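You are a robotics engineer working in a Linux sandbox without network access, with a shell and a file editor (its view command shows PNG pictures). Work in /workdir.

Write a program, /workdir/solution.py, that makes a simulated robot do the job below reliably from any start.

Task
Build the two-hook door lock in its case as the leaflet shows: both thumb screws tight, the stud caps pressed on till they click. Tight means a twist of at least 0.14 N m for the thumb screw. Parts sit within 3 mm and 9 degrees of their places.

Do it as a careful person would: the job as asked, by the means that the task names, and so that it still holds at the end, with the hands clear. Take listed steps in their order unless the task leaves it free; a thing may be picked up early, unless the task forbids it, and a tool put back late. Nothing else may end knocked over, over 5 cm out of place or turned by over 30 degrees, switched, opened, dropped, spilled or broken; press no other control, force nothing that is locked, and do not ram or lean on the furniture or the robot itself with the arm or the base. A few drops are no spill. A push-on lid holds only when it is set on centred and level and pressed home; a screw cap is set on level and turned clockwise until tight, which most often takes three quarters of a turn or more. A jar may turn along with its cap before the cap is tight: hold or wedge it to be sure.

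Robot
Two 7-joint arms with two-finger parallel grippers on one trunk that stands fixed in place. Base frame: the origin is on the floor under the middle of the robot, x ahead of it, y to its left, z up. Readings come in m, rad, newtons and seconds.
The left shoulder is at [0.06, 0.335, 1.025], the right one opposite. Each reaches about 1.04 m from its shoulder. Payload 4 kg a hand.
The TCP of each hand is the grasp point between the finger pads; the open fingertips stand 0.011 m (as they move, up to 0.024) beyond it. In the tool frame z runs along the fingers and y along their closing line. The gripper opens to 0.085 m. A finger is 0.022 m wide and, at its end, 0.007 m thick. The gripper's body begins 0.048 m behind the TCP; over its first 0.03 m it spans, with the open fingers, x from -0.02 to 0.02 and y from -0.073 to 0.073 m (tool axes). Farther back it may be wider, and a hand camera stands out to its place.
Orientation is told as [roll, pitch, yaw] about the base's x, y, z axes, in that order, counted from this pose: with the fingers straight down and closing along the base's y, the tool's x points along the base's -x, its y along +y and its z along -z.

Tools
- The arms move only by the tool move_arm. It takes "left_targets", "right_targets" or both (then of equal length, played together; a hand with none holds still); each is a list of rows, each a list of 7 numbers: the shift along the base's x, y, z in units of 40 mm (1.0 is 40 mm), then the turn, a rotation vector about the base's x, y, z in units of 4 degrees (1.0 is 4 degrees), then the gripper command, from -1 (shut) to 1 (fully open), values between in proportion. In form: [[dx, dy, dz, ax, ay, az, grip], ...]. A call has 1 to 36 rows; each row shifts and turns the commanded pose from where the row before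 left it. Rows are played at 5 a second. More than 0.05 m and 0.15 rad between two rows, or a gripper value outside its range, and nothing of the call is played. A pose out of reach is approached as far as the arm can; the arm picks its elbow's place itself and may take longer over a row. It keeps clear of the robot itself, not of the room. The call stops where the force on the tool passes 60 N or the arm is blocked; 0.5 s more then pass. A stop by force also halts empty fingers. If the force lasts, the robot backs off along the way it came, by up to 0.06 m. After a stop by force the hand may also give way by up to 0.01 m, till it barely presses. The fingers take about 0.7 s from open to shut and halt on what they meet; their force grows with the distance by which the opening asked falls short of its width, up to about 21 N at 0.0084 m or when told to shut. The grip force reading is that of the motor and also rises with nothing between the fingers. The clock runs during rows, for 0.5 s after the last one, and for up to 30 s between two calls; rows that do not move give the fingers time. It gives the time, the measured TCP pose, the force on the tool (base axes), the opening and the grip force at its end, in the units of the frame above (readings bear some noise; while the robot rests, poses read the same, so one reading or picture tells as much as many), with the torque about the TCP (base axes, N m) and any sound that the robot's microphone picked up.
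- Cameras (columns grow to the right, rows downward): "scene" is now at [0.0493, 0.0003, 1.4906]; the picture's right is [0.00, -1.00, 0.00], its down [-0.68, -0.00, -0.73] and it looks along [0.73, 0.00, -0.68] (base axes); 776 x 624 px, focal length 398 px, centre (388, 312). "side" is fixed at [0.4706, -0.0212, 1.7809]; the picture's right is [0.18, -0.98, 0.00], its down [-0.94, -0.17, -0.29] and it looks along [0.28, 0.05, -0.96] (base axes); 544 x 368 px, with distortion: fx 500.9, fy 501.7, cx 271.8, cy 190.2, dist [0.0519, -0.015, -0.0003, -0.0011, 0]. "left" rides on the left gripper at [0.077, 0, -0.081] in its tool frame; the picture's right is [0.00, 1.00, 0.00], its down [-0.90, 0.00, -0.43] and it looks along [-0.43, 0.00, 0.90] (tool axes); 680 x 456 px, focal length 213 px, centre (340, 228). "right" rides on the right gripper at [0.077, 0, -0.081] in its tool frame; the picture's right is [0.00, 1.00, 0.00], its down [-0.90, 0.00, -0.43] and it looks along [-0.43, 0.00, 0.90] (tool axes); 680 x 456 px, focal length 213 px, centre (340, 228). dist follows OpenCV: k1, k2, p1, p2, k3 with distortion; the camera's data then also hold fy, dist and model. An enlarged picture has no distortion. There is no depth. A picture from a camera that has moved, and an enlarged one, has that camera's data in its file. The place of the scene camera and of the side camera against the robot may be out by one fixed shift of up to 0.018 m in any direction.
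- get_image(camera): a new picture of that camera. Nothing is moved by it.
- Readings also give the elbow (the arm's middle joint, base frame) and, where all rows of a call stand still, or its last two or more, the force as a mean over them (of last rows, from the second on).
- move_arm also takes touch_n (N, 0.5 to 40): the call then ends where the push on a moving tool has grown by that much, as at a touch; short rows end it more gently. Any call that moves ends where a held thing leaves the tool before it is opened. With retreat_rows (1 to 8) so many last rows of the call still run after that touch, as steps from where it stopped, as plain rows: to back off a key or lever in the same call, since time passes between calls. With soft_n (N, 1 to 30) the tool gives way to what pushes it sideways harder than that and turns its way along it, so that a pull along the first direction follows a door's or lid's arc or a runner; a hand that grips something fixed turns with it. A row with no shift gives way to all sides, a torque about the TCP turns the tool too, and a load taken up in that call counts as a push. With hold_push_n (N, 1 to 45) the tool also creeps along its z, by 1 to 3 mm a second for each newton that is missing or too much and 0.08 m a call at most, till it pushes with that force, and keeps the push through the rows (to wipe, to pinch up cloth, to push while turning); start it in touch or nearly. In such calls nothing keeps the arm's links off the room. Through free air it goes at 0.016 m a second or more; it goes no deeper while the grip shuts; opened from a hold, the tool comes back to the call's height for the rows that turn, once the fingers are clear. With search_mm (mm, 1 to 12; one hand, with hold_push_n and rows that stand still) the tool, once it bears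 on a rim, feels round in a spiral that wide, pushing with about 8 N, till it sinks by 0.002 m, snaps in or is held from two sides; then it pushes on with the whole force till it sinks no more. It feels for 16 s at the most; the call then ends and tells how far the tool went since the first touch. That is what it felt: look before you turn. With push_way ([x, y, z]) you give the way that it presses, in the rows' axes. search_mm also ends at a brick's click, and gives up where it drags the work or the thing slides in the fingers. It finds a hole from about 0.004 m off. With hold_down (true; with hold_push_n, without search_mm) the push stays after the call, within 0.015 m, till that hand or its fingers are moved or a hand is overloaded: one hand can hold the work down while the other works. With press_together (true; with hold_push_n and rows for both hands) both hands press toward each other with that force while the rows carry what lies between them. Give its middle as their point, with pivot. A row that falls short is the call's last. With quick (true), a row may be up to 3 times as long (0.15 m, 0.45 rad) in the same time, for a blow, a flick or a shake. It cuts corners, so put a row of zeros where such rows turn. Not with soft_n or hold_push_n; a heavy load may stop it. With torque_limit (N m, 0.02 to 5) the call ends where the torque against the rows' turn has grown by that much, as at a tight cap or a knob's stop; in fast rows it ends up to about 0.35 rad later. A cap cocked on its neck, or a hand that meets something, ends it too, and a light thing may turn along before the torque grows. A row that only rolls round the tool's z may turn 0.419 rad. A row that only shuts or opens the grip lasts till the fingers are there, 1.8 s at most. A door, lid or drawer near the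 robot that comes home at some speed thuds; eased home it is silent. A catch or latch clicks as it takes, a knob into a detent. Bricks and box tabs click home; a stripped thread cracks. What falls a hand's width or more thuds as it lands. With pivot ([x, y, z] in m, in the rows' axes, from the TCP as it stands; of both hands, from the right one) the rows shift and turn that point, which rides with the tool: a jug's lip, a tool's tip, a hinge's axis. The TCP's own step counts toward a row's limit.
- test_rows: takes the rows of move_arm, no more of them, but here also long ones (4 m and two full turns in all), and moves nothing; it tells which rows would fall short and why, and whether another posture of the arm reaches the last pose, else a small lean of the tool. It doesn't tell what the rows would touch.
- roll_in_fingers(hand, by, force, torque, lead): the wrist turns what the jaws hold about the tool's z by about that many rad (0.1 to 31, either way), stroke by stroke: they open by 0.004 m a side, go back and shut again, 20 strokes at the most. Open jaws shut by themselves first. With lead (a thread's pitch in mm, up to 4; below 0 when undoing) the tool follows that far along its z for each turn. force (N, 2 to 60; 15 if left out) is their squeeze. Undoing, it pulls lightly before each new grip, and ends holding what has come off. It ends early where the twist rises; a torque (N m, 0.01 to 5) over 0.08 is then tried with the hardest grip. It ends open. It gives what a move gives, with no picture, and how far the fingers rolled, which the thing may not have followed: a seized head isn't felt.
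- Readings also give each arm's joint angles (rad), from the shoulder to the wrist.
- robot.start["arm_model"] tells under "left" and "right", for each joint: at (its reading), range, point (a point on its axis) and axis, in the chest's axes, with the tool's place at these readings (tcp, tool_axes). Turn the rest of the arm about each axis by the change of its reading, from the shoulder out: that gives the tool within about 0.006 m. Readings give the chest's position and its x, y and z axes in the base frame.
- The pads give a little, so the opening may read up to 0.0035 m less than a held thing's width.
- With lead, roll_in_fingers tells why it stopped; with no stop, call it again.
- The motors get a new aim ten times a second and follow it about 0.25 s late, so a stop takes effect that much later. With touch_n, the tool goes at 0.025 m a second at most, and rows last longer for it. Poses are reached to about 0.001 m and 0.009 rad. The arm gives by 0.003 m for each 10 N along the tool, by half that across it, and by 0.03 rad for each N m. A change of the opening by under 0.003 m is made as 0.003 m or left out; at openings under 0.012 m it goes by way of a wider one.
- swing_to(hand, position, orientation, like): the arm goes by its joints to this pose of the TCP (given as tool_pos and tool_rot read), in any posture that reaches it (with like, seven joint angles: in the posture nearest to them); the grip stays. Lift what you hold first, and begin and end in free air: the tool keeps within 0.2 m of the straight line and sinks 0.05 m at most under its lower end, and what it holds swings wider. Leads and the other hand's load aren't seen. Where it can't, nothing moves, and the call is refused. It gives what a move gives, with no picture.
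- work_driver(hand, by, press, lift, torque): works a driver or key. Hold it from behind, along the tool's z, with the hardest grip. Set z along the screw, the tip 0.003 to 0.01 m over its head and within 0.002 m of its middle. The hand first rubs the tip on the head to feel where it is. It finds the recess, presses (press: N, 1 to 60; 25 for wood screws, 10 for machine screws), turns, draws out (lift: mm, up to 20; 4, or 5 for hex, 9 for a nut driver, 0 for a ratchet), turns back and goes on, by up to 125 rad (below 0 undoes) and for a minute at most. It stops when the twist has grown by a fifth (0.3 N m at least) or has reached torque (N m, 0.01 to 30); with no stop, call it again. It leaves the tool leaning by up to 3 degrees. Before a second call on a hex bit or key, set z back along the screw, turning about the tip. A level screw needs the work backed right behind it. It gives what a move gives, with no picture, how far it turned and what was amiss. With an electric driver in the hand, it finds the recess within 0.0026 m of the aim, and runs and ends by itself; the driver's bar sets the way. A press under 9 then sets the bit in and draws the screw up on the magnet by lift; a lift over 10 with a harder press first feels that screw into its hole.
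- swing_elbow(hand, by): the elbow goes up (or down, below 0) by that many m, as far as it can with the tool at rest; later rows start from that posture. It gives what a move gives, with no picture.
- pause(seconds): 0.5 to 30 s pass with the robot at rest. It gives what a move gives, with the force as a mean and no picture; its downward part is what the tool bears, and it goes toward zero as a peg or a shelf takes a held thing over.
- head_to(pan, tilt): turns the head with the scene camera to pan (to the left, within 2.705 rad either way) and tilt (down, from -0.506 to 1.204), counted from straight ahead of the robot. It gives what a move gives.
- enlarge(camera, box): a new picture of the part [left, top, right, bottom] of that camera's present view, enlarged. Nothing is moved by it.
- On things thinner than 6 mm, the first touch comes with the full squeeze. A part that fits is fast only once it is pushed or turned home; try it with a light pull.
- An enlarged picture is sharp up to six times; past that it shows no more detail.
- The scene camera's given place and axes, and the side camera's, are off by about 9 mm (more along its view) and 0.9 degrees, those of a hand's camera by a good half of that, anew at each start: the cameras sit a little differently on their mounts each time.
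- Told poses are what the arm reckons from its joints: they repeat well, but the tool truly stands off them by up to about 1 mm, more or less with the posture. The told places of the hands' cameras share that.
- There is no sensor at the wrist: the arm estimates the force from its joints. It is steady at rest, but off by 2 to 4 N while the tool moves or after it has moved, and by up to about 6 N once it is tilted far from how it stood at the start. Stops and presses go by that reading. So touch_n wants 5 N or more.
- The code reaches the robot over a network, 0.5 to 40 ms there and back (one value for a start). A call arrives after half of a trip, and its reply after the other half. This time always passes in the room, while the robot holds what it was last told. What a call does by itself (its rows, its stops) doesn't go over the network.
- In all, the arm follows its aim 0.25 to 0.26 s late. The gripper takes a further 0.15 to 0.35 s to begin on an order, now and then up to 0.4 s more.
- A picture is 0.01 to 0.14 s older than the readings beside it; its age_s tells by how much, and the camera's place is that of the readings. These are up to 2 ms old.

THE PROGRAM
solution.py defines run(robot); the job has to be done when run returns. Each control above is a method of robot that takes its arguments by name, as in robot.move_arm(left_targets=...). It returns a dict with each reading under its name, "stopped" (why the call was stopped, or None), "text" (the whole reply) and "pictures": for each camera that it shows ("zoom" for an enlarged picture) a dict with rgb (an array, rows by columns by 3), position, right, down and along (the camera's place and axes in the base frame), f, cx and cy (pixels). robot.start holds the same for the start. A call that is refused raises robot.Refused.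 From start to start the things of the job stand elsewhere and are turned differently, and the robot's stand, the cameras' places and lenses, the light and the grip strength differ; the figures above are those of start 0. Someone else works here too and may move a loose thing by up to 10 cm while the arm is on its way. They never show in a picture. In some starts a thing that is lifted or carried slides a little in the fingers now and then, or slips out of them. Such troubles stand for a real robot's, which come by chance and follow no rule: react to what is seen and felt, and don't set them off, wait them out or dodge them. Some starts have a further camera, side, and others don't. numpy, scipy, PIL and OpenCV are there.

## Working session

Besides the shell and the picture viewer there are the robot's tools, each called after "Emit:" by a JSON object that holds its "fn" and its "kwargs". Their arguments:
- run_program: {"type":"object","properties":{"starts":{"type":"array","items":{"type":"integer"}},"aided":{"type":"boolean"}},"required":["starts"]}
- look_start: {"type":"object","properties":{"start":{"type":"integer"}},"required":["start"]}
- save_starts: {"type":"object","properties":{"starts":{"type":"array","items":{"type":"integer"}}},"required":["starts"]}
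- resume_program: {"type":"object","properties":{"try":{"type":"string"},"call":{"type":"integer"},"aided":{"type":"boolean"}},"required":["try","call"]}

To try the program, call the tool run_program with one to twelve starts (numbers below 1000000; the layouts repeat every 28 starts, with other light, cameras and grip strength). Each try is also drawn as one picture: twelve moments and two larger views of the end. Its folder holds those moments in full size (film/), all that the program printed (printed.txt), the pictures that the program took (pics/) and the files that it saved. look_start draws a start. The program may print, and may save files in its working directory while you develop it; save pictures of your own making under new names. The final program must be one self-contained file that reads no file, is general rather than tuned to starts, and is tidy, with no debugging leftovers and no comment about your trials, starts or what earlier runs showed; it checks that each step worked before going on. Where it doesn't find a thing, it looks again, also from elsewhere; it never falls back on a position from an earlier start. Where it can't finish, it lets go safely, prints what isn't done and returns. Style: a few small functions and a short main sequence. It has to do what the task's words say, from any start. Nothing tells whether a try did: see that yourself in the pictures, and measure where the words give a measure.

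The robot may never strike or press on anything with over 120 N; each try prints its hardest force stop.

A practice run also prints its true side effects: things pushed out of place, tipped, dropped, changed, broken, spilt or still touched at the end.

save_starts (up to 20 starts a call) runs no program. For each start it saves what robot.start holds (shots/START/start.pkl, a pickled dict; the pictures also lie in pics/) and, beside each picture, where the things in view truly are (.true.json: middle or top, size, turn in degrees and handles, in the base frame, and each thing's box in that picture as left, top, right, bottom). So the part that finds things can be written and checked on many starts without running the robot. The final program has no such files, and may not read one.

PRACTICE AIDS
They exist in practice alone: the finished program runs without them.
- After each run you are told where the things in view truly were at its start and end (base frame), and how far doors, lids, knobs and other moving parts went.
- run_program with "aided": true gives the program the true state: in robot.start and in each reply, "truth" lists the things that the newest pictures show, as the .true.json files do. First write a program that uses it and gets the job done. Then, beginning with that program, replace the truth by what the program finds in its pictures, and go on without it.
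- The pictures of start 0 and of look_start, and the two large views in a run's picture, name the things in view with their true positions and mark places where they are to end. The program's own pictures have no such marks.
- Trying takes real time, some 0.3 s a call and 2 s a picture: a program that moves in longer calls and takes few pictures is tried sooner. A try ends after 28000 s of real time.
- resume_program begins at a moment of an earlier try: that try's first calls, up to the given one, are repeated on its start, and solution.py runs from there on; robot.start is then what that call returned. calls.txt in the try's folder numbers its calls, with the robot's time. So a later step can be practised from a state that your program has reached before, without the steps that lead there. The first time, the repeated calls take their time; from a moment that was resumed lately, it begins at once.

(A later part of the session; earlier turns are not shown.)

```bash
cd /workdir && wc -l src/*.py && cat build.sh && free -m && nproc
```

```text
    17 src/00_head.py
   203 src/10_geometry.py
   102 src/20_parts.py
   139 src/22_kinds.py
    34 src/25_gripper.py
   229 src/30_vision.py
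   223 src/35_survey.py
   101 src/37_search.py
   247 src/40_hand.py
   226 src/50_plan.py
   375 src/60_bench.py
   223 src/70_job.py
  2119 total
#!/bin/sh
# build.sh [extra dev files...] : joins src/*.py (and any dev additions) into solution.py
cd /workdir && python - "$@" <<'PY'
import glob,sys
open('solution.py','w').write('\n\n'.join(open(f).read().strip('\n')+'\n' for f in sorted(glob.glob('src/*.py'))+sys.argv[1:]))
PY
python -m py_compile solution.py
               total        used        free      shared  buff/cache   available
Mem:            3984         333        3497          13         394        3651
Swap:              0           0           0
2
```

```bash
cd /workdir && cat src/00_head.py src/10_geometry.py src/20_parts.py src/22_kinds.py src/25_gripper.py
```

```text
"""Builds the two-hook door lock. Lengths are in mm and angles in degrees unless a name says otherwise."""
import itertools
from dataclasses import dataclass
from functools import cache, cached_property

import cv2
import numpy as np
from numpy.lib.stride_tricks import sliding_window_view
from numpy.linalg import inv, norm
from scipy import ndimage
from scipy.optimize import linear_sum_assignment
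from scipy.spatial.distance import cdist
from scipy.spatial.transform import Rotation

VOXEL = 0.5
LOWER, UPPER = 0, -1
X, Y, Z = np.eye(3)
# ---------------------------------------------------------------- poses and solids

def pose(xyz=(0, 0, 0), yaw=0.0, rot=None):
    """A 4 x 4 pose from a place and either a yaw or a rotation matrix."""
    T = np.eye(4)
    T[:3, :3] = turn((0, 0, yaw)) if rot is None else rot
    T[:3, 3] = xyz
    return T


def turn(vector):
    return Rotation.from_rotvec(np.array(vector, float), degrees=True).as_matrix()


def turn_vector(rot):
    return Rotation.from_matrix(rot[:3, :3]).as_rotvec(degrees=True)


def apply(T, points):
    return np.asarray(points, float) @ T[:3, :3].T + T[:3, 3]


def nudge(T, step):
    """T shifted by step[:3] and turned about its own origin by step[3:]."""
    return pose(T[:3, 3] + step[:3], rot=turn(step[3:]) @ T[:3, :3])


def offset(T, origin):
    """The step that nudges origin to T."""
    return np.r_[T[:3, 3] - origin[:3, 3], turn_vector(T[:3, :3] @ origin[:3, :3].T)]


def freedom(T, shifts, turns, frame=None):
    """The likely nudges of T as columns: shifts along and turns about the axes of a frame (the base's, at T)."""
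    frame = pose(T[:3, 3]) if frame is None else frame
    axes, arm = frame[:3, :3], T[:3, 3] - frame[:3, 3]
    swing = np.radians(np.cross(axes.T, arm).T)
    return np.block([[axes, swing], [np.zeros((3, 3)), axes]]) * np.r_[shifts, turns]


def unit(v):
    return v / np.maximum(norm(v, axis=-1, keepdims=True), 1e-9)


def arccos(value):
    return np.degrees(np.arccos(np.clip(value, -1, 1)))


def righting(up):
    """The least turn that makes a direction point straight up."""
    return turn(arccos(up[2]) * (unit(np.cross(up, Z)) if norm(up[:2]) > 1e-6 else X))


def heading(degrees):
    return np.array([np.cos(np.radians(degrees)), np.sin(np.radians(degrees))])


def bearing(v):
    return np.degrees(np.arctan2(v[1], v[0]))


def circle(r, x=0.0, y=0.0, corners=28):
    return heading(np.arange(corners) * 360 / corners).T * r + (x, y)


def rectangle(x0, x1, y0, y1, r=0.0):
    (x0, x1), (y0, y1) = sorted((x0, x1)), sorted((y0, y1))
    corners = np.array([(x1 - r, y1 - r), (x0 + r, y1 - r), (x0 + r, y0 + r), (x1 - r, y0 + r)])
    if not r:
        return corners
    return np.array([c + r * heading(90 * k + a) for k, c in enumerate(corners) for a in (0, 30, 60, 90)])


def mirrored(half):
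    """A whole outline from its half at x >= 0."""
    return np.array(list(half) + [(-x, y) for x, y in half[::-1] if x])


def box_crossing(low, high, points, way):
    """How far along its way each point's ray enters and leaves a box."""
    cuts = np.stack([(low - points) / (way + 1e-9), (high - points) / (way + 1e-9)])
    return np.maximum(cuts.min(0).max(-1), 0.5), cuts.max(0).min(-1)


class Solid:
    """An outline drawn out from low to high along an axis, whose place in the outline z then takes.

    top and foot are (height, inset) of a taper at that end; a hole takes material away and shows one rim."""

    def __init__(self, outline, low, high, top=None, foot=None, hole=False, rim=UPPER, along="z"):
        outline = np.array(outline, float)
        x, y = outline.T
        if (np.sum(x * np.roll(y, -1) - y * np.roll(x, -1)) < 0) != hole:
            outline = outline[::-1]
        outward = unit(np.roll(outline, -1, 0) - outline)[:, ::-1] * (1, -1)
        before = np.roll(outward, 1, 0)
        mitre = (outward + before) / (1 + np.sum(outward * before, 1))[:, None]
        levels = [(low, foot[1]), (low + foot[0], 0)] if foot else [(low, 0)]
        levels += [(high - top[0], 0), (high, top[1])] if top else [(high, 0)]
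        self.rings = np.array([np.c_[outline - mitre * inset, np.full(len(x), z)] for z, inset in levels])
        self.hole, self.rim, self.axes = hole, rim, {"x": [2, 1, 0], "y": [0, 2, 1], "z": [0, 1, 2]}[along]

    def edges(self):
        """The edges as (start, end, normal of one face, normal of the other)."""
        here, ahead = self.rings, np.roll(self.rings, -1, 1)
        sides = unit(np.cross(ahead[:-1] - here[:-1], here[1:] - here[:-1]))
        cap = np.broadcast_to((0.0, 0.0, 1.0), here[:1].shape)
        faces = np.concatenate([-cap, sides, cap])
        around = np.stack([here, ahead, faces[:-1], faces[1:]], 2)
        upright = np.stack([here[:-1], here[1:], sides, np.roll(sides, 1, 1)], 2)
        edges = around[self.rim] if self.hole else np.concatenate([around, upright])
        return edges.reshape(-1, 4, 3)[..., self.axes]

    def draw(self, mask, project):
        """Draws the solid's silhouette into a mask."""
        rings = np.round(project(self.rings[..., self.axes]) * 16).astype(np.int32)
        walls = np.stack([rings[0], np.roll(rings[0], 1, 0), np.roll(rings[-1], 1, 0), rings[-1]], 1)
        for face in (*rings, *walls):
            cv2.fillPoly(mask, [face], 1, shift=4)

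    def stamp(self, filled, corner):
        """Draws the solid into a voxel grid."""
        grid = filled.transpose(self.axes)
        rings = (self.rings - corner[self.axes]) / VOXEL
        heights = rings[:, 0, 2]
        for k in range(max(0, round(heights[0]) - self.hole), min(grid.shape[2], round(heights[-1]) + 1 + self.hole)):
            at = np.interp(k, heights, np.arange(len(rings)))
            below = min(int(at), len(rings) - 2)
            outline = rings[below] + (at - below) * (rings[below + 1] - rings[below])
            mask = np.zeros(grid.shape[:2], np.uint8)
            cv2.fillPoly(mask, [np.round(outline[:, 1::-1] * 16).astype(np.int32)], 1, shift=4)
            grid[:, :, k][mask > 0] = not self.hole


class Shape:
    """A rigid body made of solids, with its edges, its inside and points on its skin."""

    def __init__(self, *solids):
        self.solids = solids
        self.measure(np.concatenate([solid.edges() for solid in solids]))

    def measure(self, edges):
        self.edges, one, other = edges, edges[:, 2], edges[:, 3]
        self.sharp = (np.sum(one * other, 1) < 0.6) | (np.maximum(one[:, 2], other[:, 2]) > 0.999)
        self.low, self.high = self.edges[:, 0].min(0), self.edges[:, 0].max(0)
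        self.middle, self.radius = (self.low + self.high) / 2, norm(self.high - self.low) / 2
        self.corner = self.low - 2 * VOXEL
        self.corners = np.array(list(itertools.product(*zip(self.low, self.high))))

    @cached_property
    def filled(self):
        grid = np.zeros(np.ceil((self.high - self.corner) / VOXEL).astype(int) + 3, bool)
        for solid in self.solids:
            solid.stamp(grid, self.corner)
        return grid

    @cached_property
    def centroid(self):
        return np.argwhere(self.filled).mean(0) * VOXEL + self.corner

    @cached_property
    def core(self):
        return ndimage.binary_erosion(self.filled)

    @cached_property
    def skin(self):
        cells = np.argwhere(self.filled & ~self.core)
        cells = cells[np.random.default_rng(0).permutation(len(cells))]
        points = cells[np.unique(cells // 4, axis=0, return_index=True)[1]] * VOXEL + self.corner
        return np.clip(points, self.low, self.high)

    def draw(self, mask, T, project):
        for solid in self.solids:
            if not solid.hole:
                solid.draw(mask, lambda points: project(apply(T, points)))

    def hides(self, points, eye):
        """Which of the points lie behind this body as seen from the eye (all in its frame)."""
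        way = unit(eye - points)
        enter, leave = box_crossing(self.low, self.high, points, way)
        hidden = np.zeros(len(points), bool)
        crossing = np.flatnonzero(leave > enter)
        if len(crossing):
            steps = np.linspace(enter[crossing], leave[crossing], int(min(70, (leave - enter).max() / 0.7)) + 2)
            cells = np.round((points[crossing] + steps[..., None] * way[crossing] - self.corner) / VOXEL).astype(int)
            hidden[crossing] = self.core[cells[..., 0], cells[..., 1], cells[..., 2]].any(0)
        return hidden


class Assembly(Shape):
    """Several (shape, pose) pairs taken as one body."""

    def __init__(self, bodies):
        self.bodies = bodies
        self.measure(np.concatenate([shape.edges @ T[:3, :3].T + np.outer((1, 1, 0, 0), T[:3, 3]) for shape, T in bodies]))
        self.skin = np.concatenate([apply(T, shape.skin) for shape, T in bodies])

    def draw(self, mask, T, project):
        for shape, place in self.bodies:
            shape.draw(mask, T @ place, project)

    def hides(self, points, eye):
        return np.any([shape.hides(apply(inv(T), points), apply(inv(T), eye)) for shape, T in self.bodies], 0)
# ---------------------------------------------------------------- the shapes of the parts

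BEVEL = (0.3, 0.3)
BOTH = (-1, 1)
STAND_HOLES = (-50, 0, 50)


def pin(r, x, y, low, high, taper=(3.0, 1.2)):
    return Solid(circle(r, x, y), low, high, top=taper)


def bore(r, x, y, low, high, rim=UPPER):
    return Solid(circle(r, x, y), low, high, hole=True, rim=rim)


def block(x0, x1, y0, y1, low, high, r=0.0, **kind):
    return Solid(rectangle(x0, x1, y0, y1, r), low, high, **kind)


def case_shape():
    ring = heading(np.linspace(129, 411, 12)).T
    solids = [block(-110, 110, -31, 31, 0, 3, r=4, top=BEVEL), block(-20, 20, 28, 31, 0, 7.5, top=BEVEL),
              block(18, 40, -22.3, 1.3, 3, 8), block(19.2, 38.8, -21.1, 0.1, 3, 8, hole=True),
              block(-37.6, -20.4, -25, 4.5, 3, 8), block(-36.3, -21.7, -25, 3.2, 3, 8, hole=True),
              Solid(np.r_[15.1 * ring, 13.8 * ring[::-1]] + (0, -5), 3, 8)]
    for s in BOTH:
        solids += [block(20 * s, 110 * s, 28, 31, 0, 21, top=BEVEL), block(107 * s, 110 * s, -26.5, 31, 0, 21, top=BEVEL),
                   block(20 * s, 44 * s, 16.5, 28, 3, 8), block(21.4 * s, 42.6 * s, 17.8, 27.5, 3, 8, hole=True),
                   pin(6.5, 96 * s, 17, 3, 21, (0.5, 0.5)), bore(2.8, 96 * s, 17, 9, 21),
                   pin(3.5, 92 * s, -11, 3, 29), pin(4, 58 * s, -5, 3, 19.5)]
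        solids += [pin(2, x * s, y, 3, 9, (2.5, 1)) for x, y in ((8.7, 13), (49.3, -22), (66.7, -22))]
    return Shape(*solids)


CRANK = [(6, 9.6), (6, 17), (4.2, 21.2), (0, 23)]


def hook_shape():
    boss = mirrored([(6, -9.6), (9.2, -6.3), (11, -2.3), (11, 2.3), (9.2, 6.3)] + CRANK)
    claw = [(-6, -38), (-2.9, -44), (4.1, -47), (13, -46), (19, -41), (21, -34), (20, -29.1), (14.1, -29.1),
            (13, -35), (10, -37), (6, -35)]
    return Shape(Solid(list(boss) + claw, 0, 9, top=BEVEL), bore(4.5, 0, 0, 0, 9), pin(2.5, 0, 17, 9, 17))


def hub_shape():
    disc = [(2, -11.8), (5.8, -10.5), (9, -7.9), (11.1, -4.4), (11.9, -0.5), (11.4, 3.4), (9.7, 6.9), (7, 9.5)]
    return Shape(Solid(mirrored(disc + CRANK), 0, 9, top=BEVEL), block(-4.65, 4.65, -4.65, 4.65, 0, 9, hole=True),
                 pin(2.5, 0, 17, 9, 17))


def faceplate_shape():
    outline = [(125, 0), (125, 18), (-125, 18), (-125, 0)]
    for x, height in ((-58, 10), (-29, 12), (58, 10)):
        outline += [(x - 7, 0), (x - 7, height), (x + 7, height), (x + 7, 0)]
    solids = [Solid(outline, -20, -16, along="y")]
    for s in BOTH:
        solids += [block(82 * s, 102 * s, -16, 10, 0, 12), bore(4.05, 92 * s, 0, 0, 12)]
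    return Shape(*solids)


def cover_shape():
    solids = [block(-110, 110, -29, 29, 0, 3, r=4, top=BEVEL), bore(6.5, 0, -7, 0, 3)]
    for s in BOTH:
        solids += [bore(3.3, 96 * s, 15, 0, 3), bore(4.1, 92 * s, -13, 0, 3), pin(3, 62 * s, 16, 3, 28, (3, 1))]
    return Shape(*solids)


def backplate_shape():
    return Shape(block(-76, 76, -24, 24, 0, 9, r=9, top=(0.5, 0.5)), bore(6.5, 0, -10, 0, 9), bore(9, -32, -8, 0, 9),
                 bore(3.55, -62, 13, 0, 9), bore(3.55, 62, 13, 0, 9))


def handle_shape():
    arch = mirrored([(34, 41.8), (42, 38.2), (46, 30), (47, 0), (36.3, 0), (34, 25), (29.2, 29.6)])
    foot = mirrored([(7.2, 44.3), (9, 54), (9, 62), (7.8, 66.5), (4.5, 69.8), (0, 71)])[:, ::-1]
    solids = [Solid(arch, -7, 7, top=(1, 1), foot=(1, 1), along="y")]
    for s in BOTH:
        solids += [Solid(foot * (s, 1), 0, 8, top=(0.5, 0.5)), bore(3.55, 62 * s, 0, 0, 8)]
    return Shape(*solids)


def lever_shape():
    half = [(0, -9.5), (4.7, -8.2), (8.2, -4.7), (9.5, 0), (8.1, 5.1), (5, 28), (2.4, 31)]
    return Shape(Solid(mirrored(half)[:, ::-1], 0, 16, top=(0.6, 0.6)),
                 block(-4.5, 4.5, -4.5, 4.5, 0, 13, hole=True, rim=LOWER))


SHAPES = {
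    "case": case_shape(), "hook": hook_shape(), "hub": hub_shape(), "faceplate": faceplate_shape(),
    "cover": cover_shape(), "backplate": backplate_shape(), "handle": handle_shape(), "lever": lever_shape(),
    "plunger": Shape(Solid(mirrored([(2, -21), (5.9, -15), (5.7, 21)]), 0, 11)),
    "detent": Shape(block(-8, 8, -9, 9, 0, 13.2, top=BEVEL, foot=(0.5, 0.5)), bore(3.6, 0, 0, 13, 13.2)),
    "guide": Shape(block(-9, 9, -4, 4, 0, 15.8, top=(0.5, 0.5), foot=(0.5, 0.5))),
    "bar": Shape(block(-70, 70, -6.5, 6.5, 0, 6, r=4.5, top=BEVEL), *(bore(3.35, x, 0, 0, 6) for x in (-58, 0, 58))),
    "screw": Shape(Solid(circle(9.9), 11.5, 22, top=(0.7, 0.7), foot=(0.7, 0.7)), Solid(circle(3), 0, 11.5, foot=(2, 1))),
    "spindle": Shape(block(-4, 4, -4, 4, 0, 43, top=(2, 1.5))),
    "cylinder": Shape(Solid(circle(8.5), 0, 22, top=(0.7, 0.7), foot=(1.5, 1)), bore(5.5, 0, 0, 21.8, 22),
                      block(-0.7, 0.7, -4.3, 4.3, 21, 22, hole=True)),
    "cap": Shape(Solid(circle(7), 0, 12, top=(2, 3)), bore(3.7, 0, 0, 0, 8, LOWER)),
    "rack": Shape(block(-40, 40, -5, 5, 0, 4), block(40, 50, -65, 65, 0, 10), block(-50, -40, -65, 65, 0, 10)),
    "stand": Shape(block(-75, 75, -16, 16, 0, 18.5, r=3, top=(0.5, 0.5)), *(bore(3.1, x, 0, 4, 18.5) for x in STAND_HOLES)),
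}
# ---------------------------------------------------------------- the kinds of parts, and the leaflet's steps

@dataclass(frozen=True)
class Grip:
    """Two opposite faces of a part: their distance, the bearing of the line between them (None for a round part),
    and their extent along the pads and in height. The pads' middle may be set off by shift to either side.
    All of that is told for the part as it stands, but for a roll about its y."""
    width: float
    across: float
    span: tuple
    heights: tuple
    shift: float = 6.0
    centre: tuple = (0, 0)
    cost: float = 0.0
    roll: float = 0.0


@dataclass(eq=False)
class Kind:
    """How many there are, their colour, the least turn that leaves one the same, how high over its seat one enters,
    its grips, its directions that may point down after a fall, and how far over its seat the fingers may have to stop."""
    name: str
    count: int
    tone: str
    period: int
    entry: float = 0.0
    grips: tuple = ()
    falls: tuple = ()
    drop: float = 0.0

    @cached_property
    def shape(self):
        return SHAPES[self.name]

    def grounded(self, rot):
        """Its pose, so turned, on the plane z = 0."""
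        return pose((0, 0, -(self.shape.edges[:, 0] @ rot[2]).min()), rot=rot)

    @cached_property
    def rests(self):
        """The poses in which it can lie, the upright one first."""
        return [self.grounded(righting(-unit(np.array(down, float)))) for down in (-Z, *self.falls)]

    def leans(self, rest):
        """The poses in which it may be let go to come down into a rest: tipped towards each rest that is less upright."""
        leans = [rest]
        for up in (rest[:3, :3] @ other[2, :3] for other in self.rests if other[2, 2] < rest[2, 2] - 0.01):
            tipped = [self.grounded(turn(by * unit(np.cross(up, Z))) @ rest[:3, :3]) for by in range(90)]
            rise = np.diff([apply(T, self.shape.centroid)[2] for T in tipped])
            balance = 5 + np.argmax(rise[5:] < 0)
            leans += [tipped[balance - 17]] if balance > 22 else []
        return leans

    def settled(self, T):
        """Where it comes to lie on the table when it is let go at T."""
        up = max((T[:3, :3] @ rest[2, :3] for rest in self.rests), key=lambda up: up[2])
        pivot = min(apply(T, self.shape.edges[:, 0]), key=lambda point: point[2])
        return pose((*pivot[:2], TABLE), rot=righting(up)) @ pose(-pivot) @ T

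    def yaws(self, rest, step):
        """The yaws that give it different looks in a rest."""
        return np.arange(0, self.period if abs(rest[2, 2]) > 0.999 else 360, step)


ROUND = 30
CRANK_PIN = Grip(5, None, (-1, 1), (9, 15), 7, (0, 17), 7)
KINDS = {kind.name: kind for kind in (
    Kind("case", 1, "grey", 360, 0, (Grip(62, 90, (-19, 19), (0, 3)),)),
    Kind("plunger", 1, "brass", 360, 3,
         (Grip(12, 0, (-17, 17), (0, 11), 7, (0, 2)), Grip(42, 90, (-2, 2), (0, 11), cost=2)), (X,)),
    Kind("detent", 1, "red", 180, 3, (Grip(16, 0, (-9, 9), (0, 13)), Grip(18, 90, (-8, 8), (0, 13))), (X, Y, Z)),
    Kind("guide", 2, "pale", 180, 18, (Grip(18, 0, (-4, 4), (0, 15), 9), Grip(8, 90, (-9, 9), (0, 15))), (X, Y)),
    Kind("hub", 1, "brass", 360, 6,
         (Grip(23.8, 0, (-2, 2), (0, 9)), Grip(34.8, 90, (-1, 1), (0, 9), 5, (0, 5.6), 1), CRANK_PIN),
         ((0, -0.28, 0.96),), 1.5),
    Kind("hook", 2, "grey", 360, 16.5,
         (Grip(22, 0, (-2, 2), (0, 9)), Grip(70, 93, (-2, 2), (0, 9), 5, (2, -12), 4), CRANK_PIN),
         ((0, -0.13, 0.99),), 2.5),
    Kind("bar", 1, "brass", 180, 8, (Grip(13, 90, (-40, 40), (0, 6), 8),)),
    Kind("faceplate", 1, "grey", 360, 26,
         (Grip(4, 90, (-22, 22), (0, 18), 7, (0, -18)), *(Grip(20, 0, (-10, 10), (0, 12), 8, (92 * s, -2), 15) for s in BOTH)),
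         (-Y,)),
    Kind("cover", 1, "grey", 360, 8,
         (Grip(58, 90, (-40, 40), (0, 3), 8), *(Grip(6, 14 * s, (-1, 1), (3, 25), 0, (62 * s, 16), 8) for s in BOTH)),
         drop=2.0),
    Kind("screw", 2, "brass", ROUND, 8, (Grip(19.8, None, (-1, 1), (12, 21)),), (X, Z, (0.84, 0, -0.54))),
    Kind("backplate", 1, "pale", 360, 25, (Grip(48, 90, (-40, 40), (0, 9), 12),)),
    Kind("spindle", 1, "black", 90, 30, (Grip(8, 0, (-4, 4), (22, 41), 8), Grip(8, 90, (-4, 4), (22, 41), 8)), (X,)),
    Kind("lever", 1, "black", 360, 13, (Grip(19, 90, (-1, 1), (0, 15)), Grip(40.5, 0, (-1, 1), (0, 15), 5, (10.75, 0), 2)),
         ((0.16, -0.99, 0), (0.16, 0.99, 0), Z)),
    Kind("cylinder", 1, "brass", 180, 9, (Grip(17, None, (-1, 1), (2, 21)),), (X, Z)),
    Kind("handle", 1, "pale", 180, 16,
         (Grip(14, 90, (-29, 29), (30, 41), 10), *(Grip(12.3, 0, (-6, 6), (9, 25), 12, (40.5 * s, 0), 9) for s in BOTH)),
         ((0, 1, 0.06),)),
    Kind("cap", 2, "black", ROUND, 8, (Grip(14, None, (-1, 1), (0, 10)),), (X, Z)),
    Kind("rack", 1, "brass", 180), Kind("stand", 1, "brass", 180))}

# The parts in the leaflet's order, before and after the screws are tightened, each with its seat in the case's frame.
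INSIDE = [("plunger", -29, -20, 3), ("detent", 29, -10.5, 3), ("guide", -32, 24, 3), ("guide", 32, 24, 3),
          ("hub", 0, -5, 3), ("hook", -58, -5, 3), ("hook", 58, -5, 3), ("bar", 0, 12, 12), ("faceplate", 0, -11, 3),
          ("cover", 0, 2, 21), ("screw", -96, 17, 16.2), ("screw", 96, 17, 16.2)]
OUTSIDE = [("backplate", 0, 5, 24), ("spindle", 0, -5, 3), ("lever", 0, -5, 33), ("cylinder", -32, -3, 24),
           ("handle", 0, 18, 33), ("cap", -62, 18, 41), ("cap", 62, 18, 41)]
LEAFLET = INSIDE + OUTSIDE
TIGHT_SCREW_HEIGHT = 12.0
# What a part goes onto or into, where that is not the case.
MATES = {"screw": "cover", "backplate": "cover", "spindle": "hub", "lever": "spindle", "cylinder": "backplate",
         "handle": "cover", "cap": "cover"}


@dataclass(eq=False)
class Thing:
    """A part where it is in the base frame, its seat once it is in the lock, whether it may have had a fall,
    and whether that has left it on top of others."""
    kind: Kind
    pose: np.ndarray
    seat: np.ndarray = None
    fallen: bool = False
    perched: bool = False

    @property
    def body(self):
        return self.kind.shape, self.pose

    @property
    def middle(self):
        return apply(self.pose, self.kind.shape.middle)

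    @property
    def corners(self):
        return apply(self.pose, self.kind.shape.corners)

    @property
    def skin(self):
        return apply(self.pose, self.kind.shape.skin)

    @property
    def upright(self):
        return self.pose[2, 2] > 0.98
# ---------------------------------------------------------------- the gripper, in its tool frame

FULLY_OPEN = 85.2
PAD_WIDTH, PAD_LENGTH, PAD_THICKNESS = 22.0, 37.5, 7.3


def fingertip(opening):
    """How far the fingertips stand beyond the TCP."""
    return np.sqrt(57.49 ** 2 - (opening / 2 - 5.7) ** 2) - 33.08


def gripper_boxes(narrow, wide=None):
    """(low, high) corners of boxes round the hand while its opening goes from narrow to wide."""
    inner, outer, tip = narrow / 2, (narrow if wide is None else wide) / 2, fingertip(narrow)
    finger = np.array([[(-11, inner, tip - PAD_LENGTH), (11, outer + PAD_THICKNESS, tip)],
                       [(-11, inner, tip - 45), (11, outer + 13.3, tip - 6)],
                       [(-20, inner, -85), (20, outer + 32, tip - 37)]])
    body = [[(-22, -73, -85), (22, 73, -48)], [(-45, -60, -330), (45, 60, -78)], [(52, -24, -115), (104, 24, -52)],
            [(-62, -24, -155), (-35, 24, -95)], [(0, -48, -215), (100, 48, -150)]]
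    return np.concatenate([finger, np.sort(finger * (1, -1, 1), axis=1), body])


def open_fingers_shape():
    """The open pads and the palm, on which a hand's camera is gauged."""
    tip = fingertip(FULLY_OPEN)
    pad = mirrored([(11, tip - PAD_LENGTH)] + [(6.28, tip - 4.72) + 4.72 * heading(a) for a in (0, 22.5, 45, 67.5, 90)])
    palm = mirrored([(15.16, -55), (15.16, -49.27), (7.79, -49.27), (0, -51.34)])[:, ::-1]
    layers = [sorted((inner * s, outer * s)) for s in BOTH for inner, outer in ((42.76, 44.33), (44.33, 49.4))]
    return Shape(*(Solid(pad, *layer, along="y") for layer in layers), Solid(palm, 8.47, 11.47, along="x"))


OPEN_FINGERS = open_fingers_shape()
KNUCKLES = np.array([[(-15, 47, -50), (15, 62, -29)], [(-15, -62, -50), (15, -47, -29)], [(-15, 36, -60), (15, 62, -38)],
                     [(-15, -62, -60), (15, -36, -38)], [(-20, -25, -75), (12.5, 25, -54.5)]])
```

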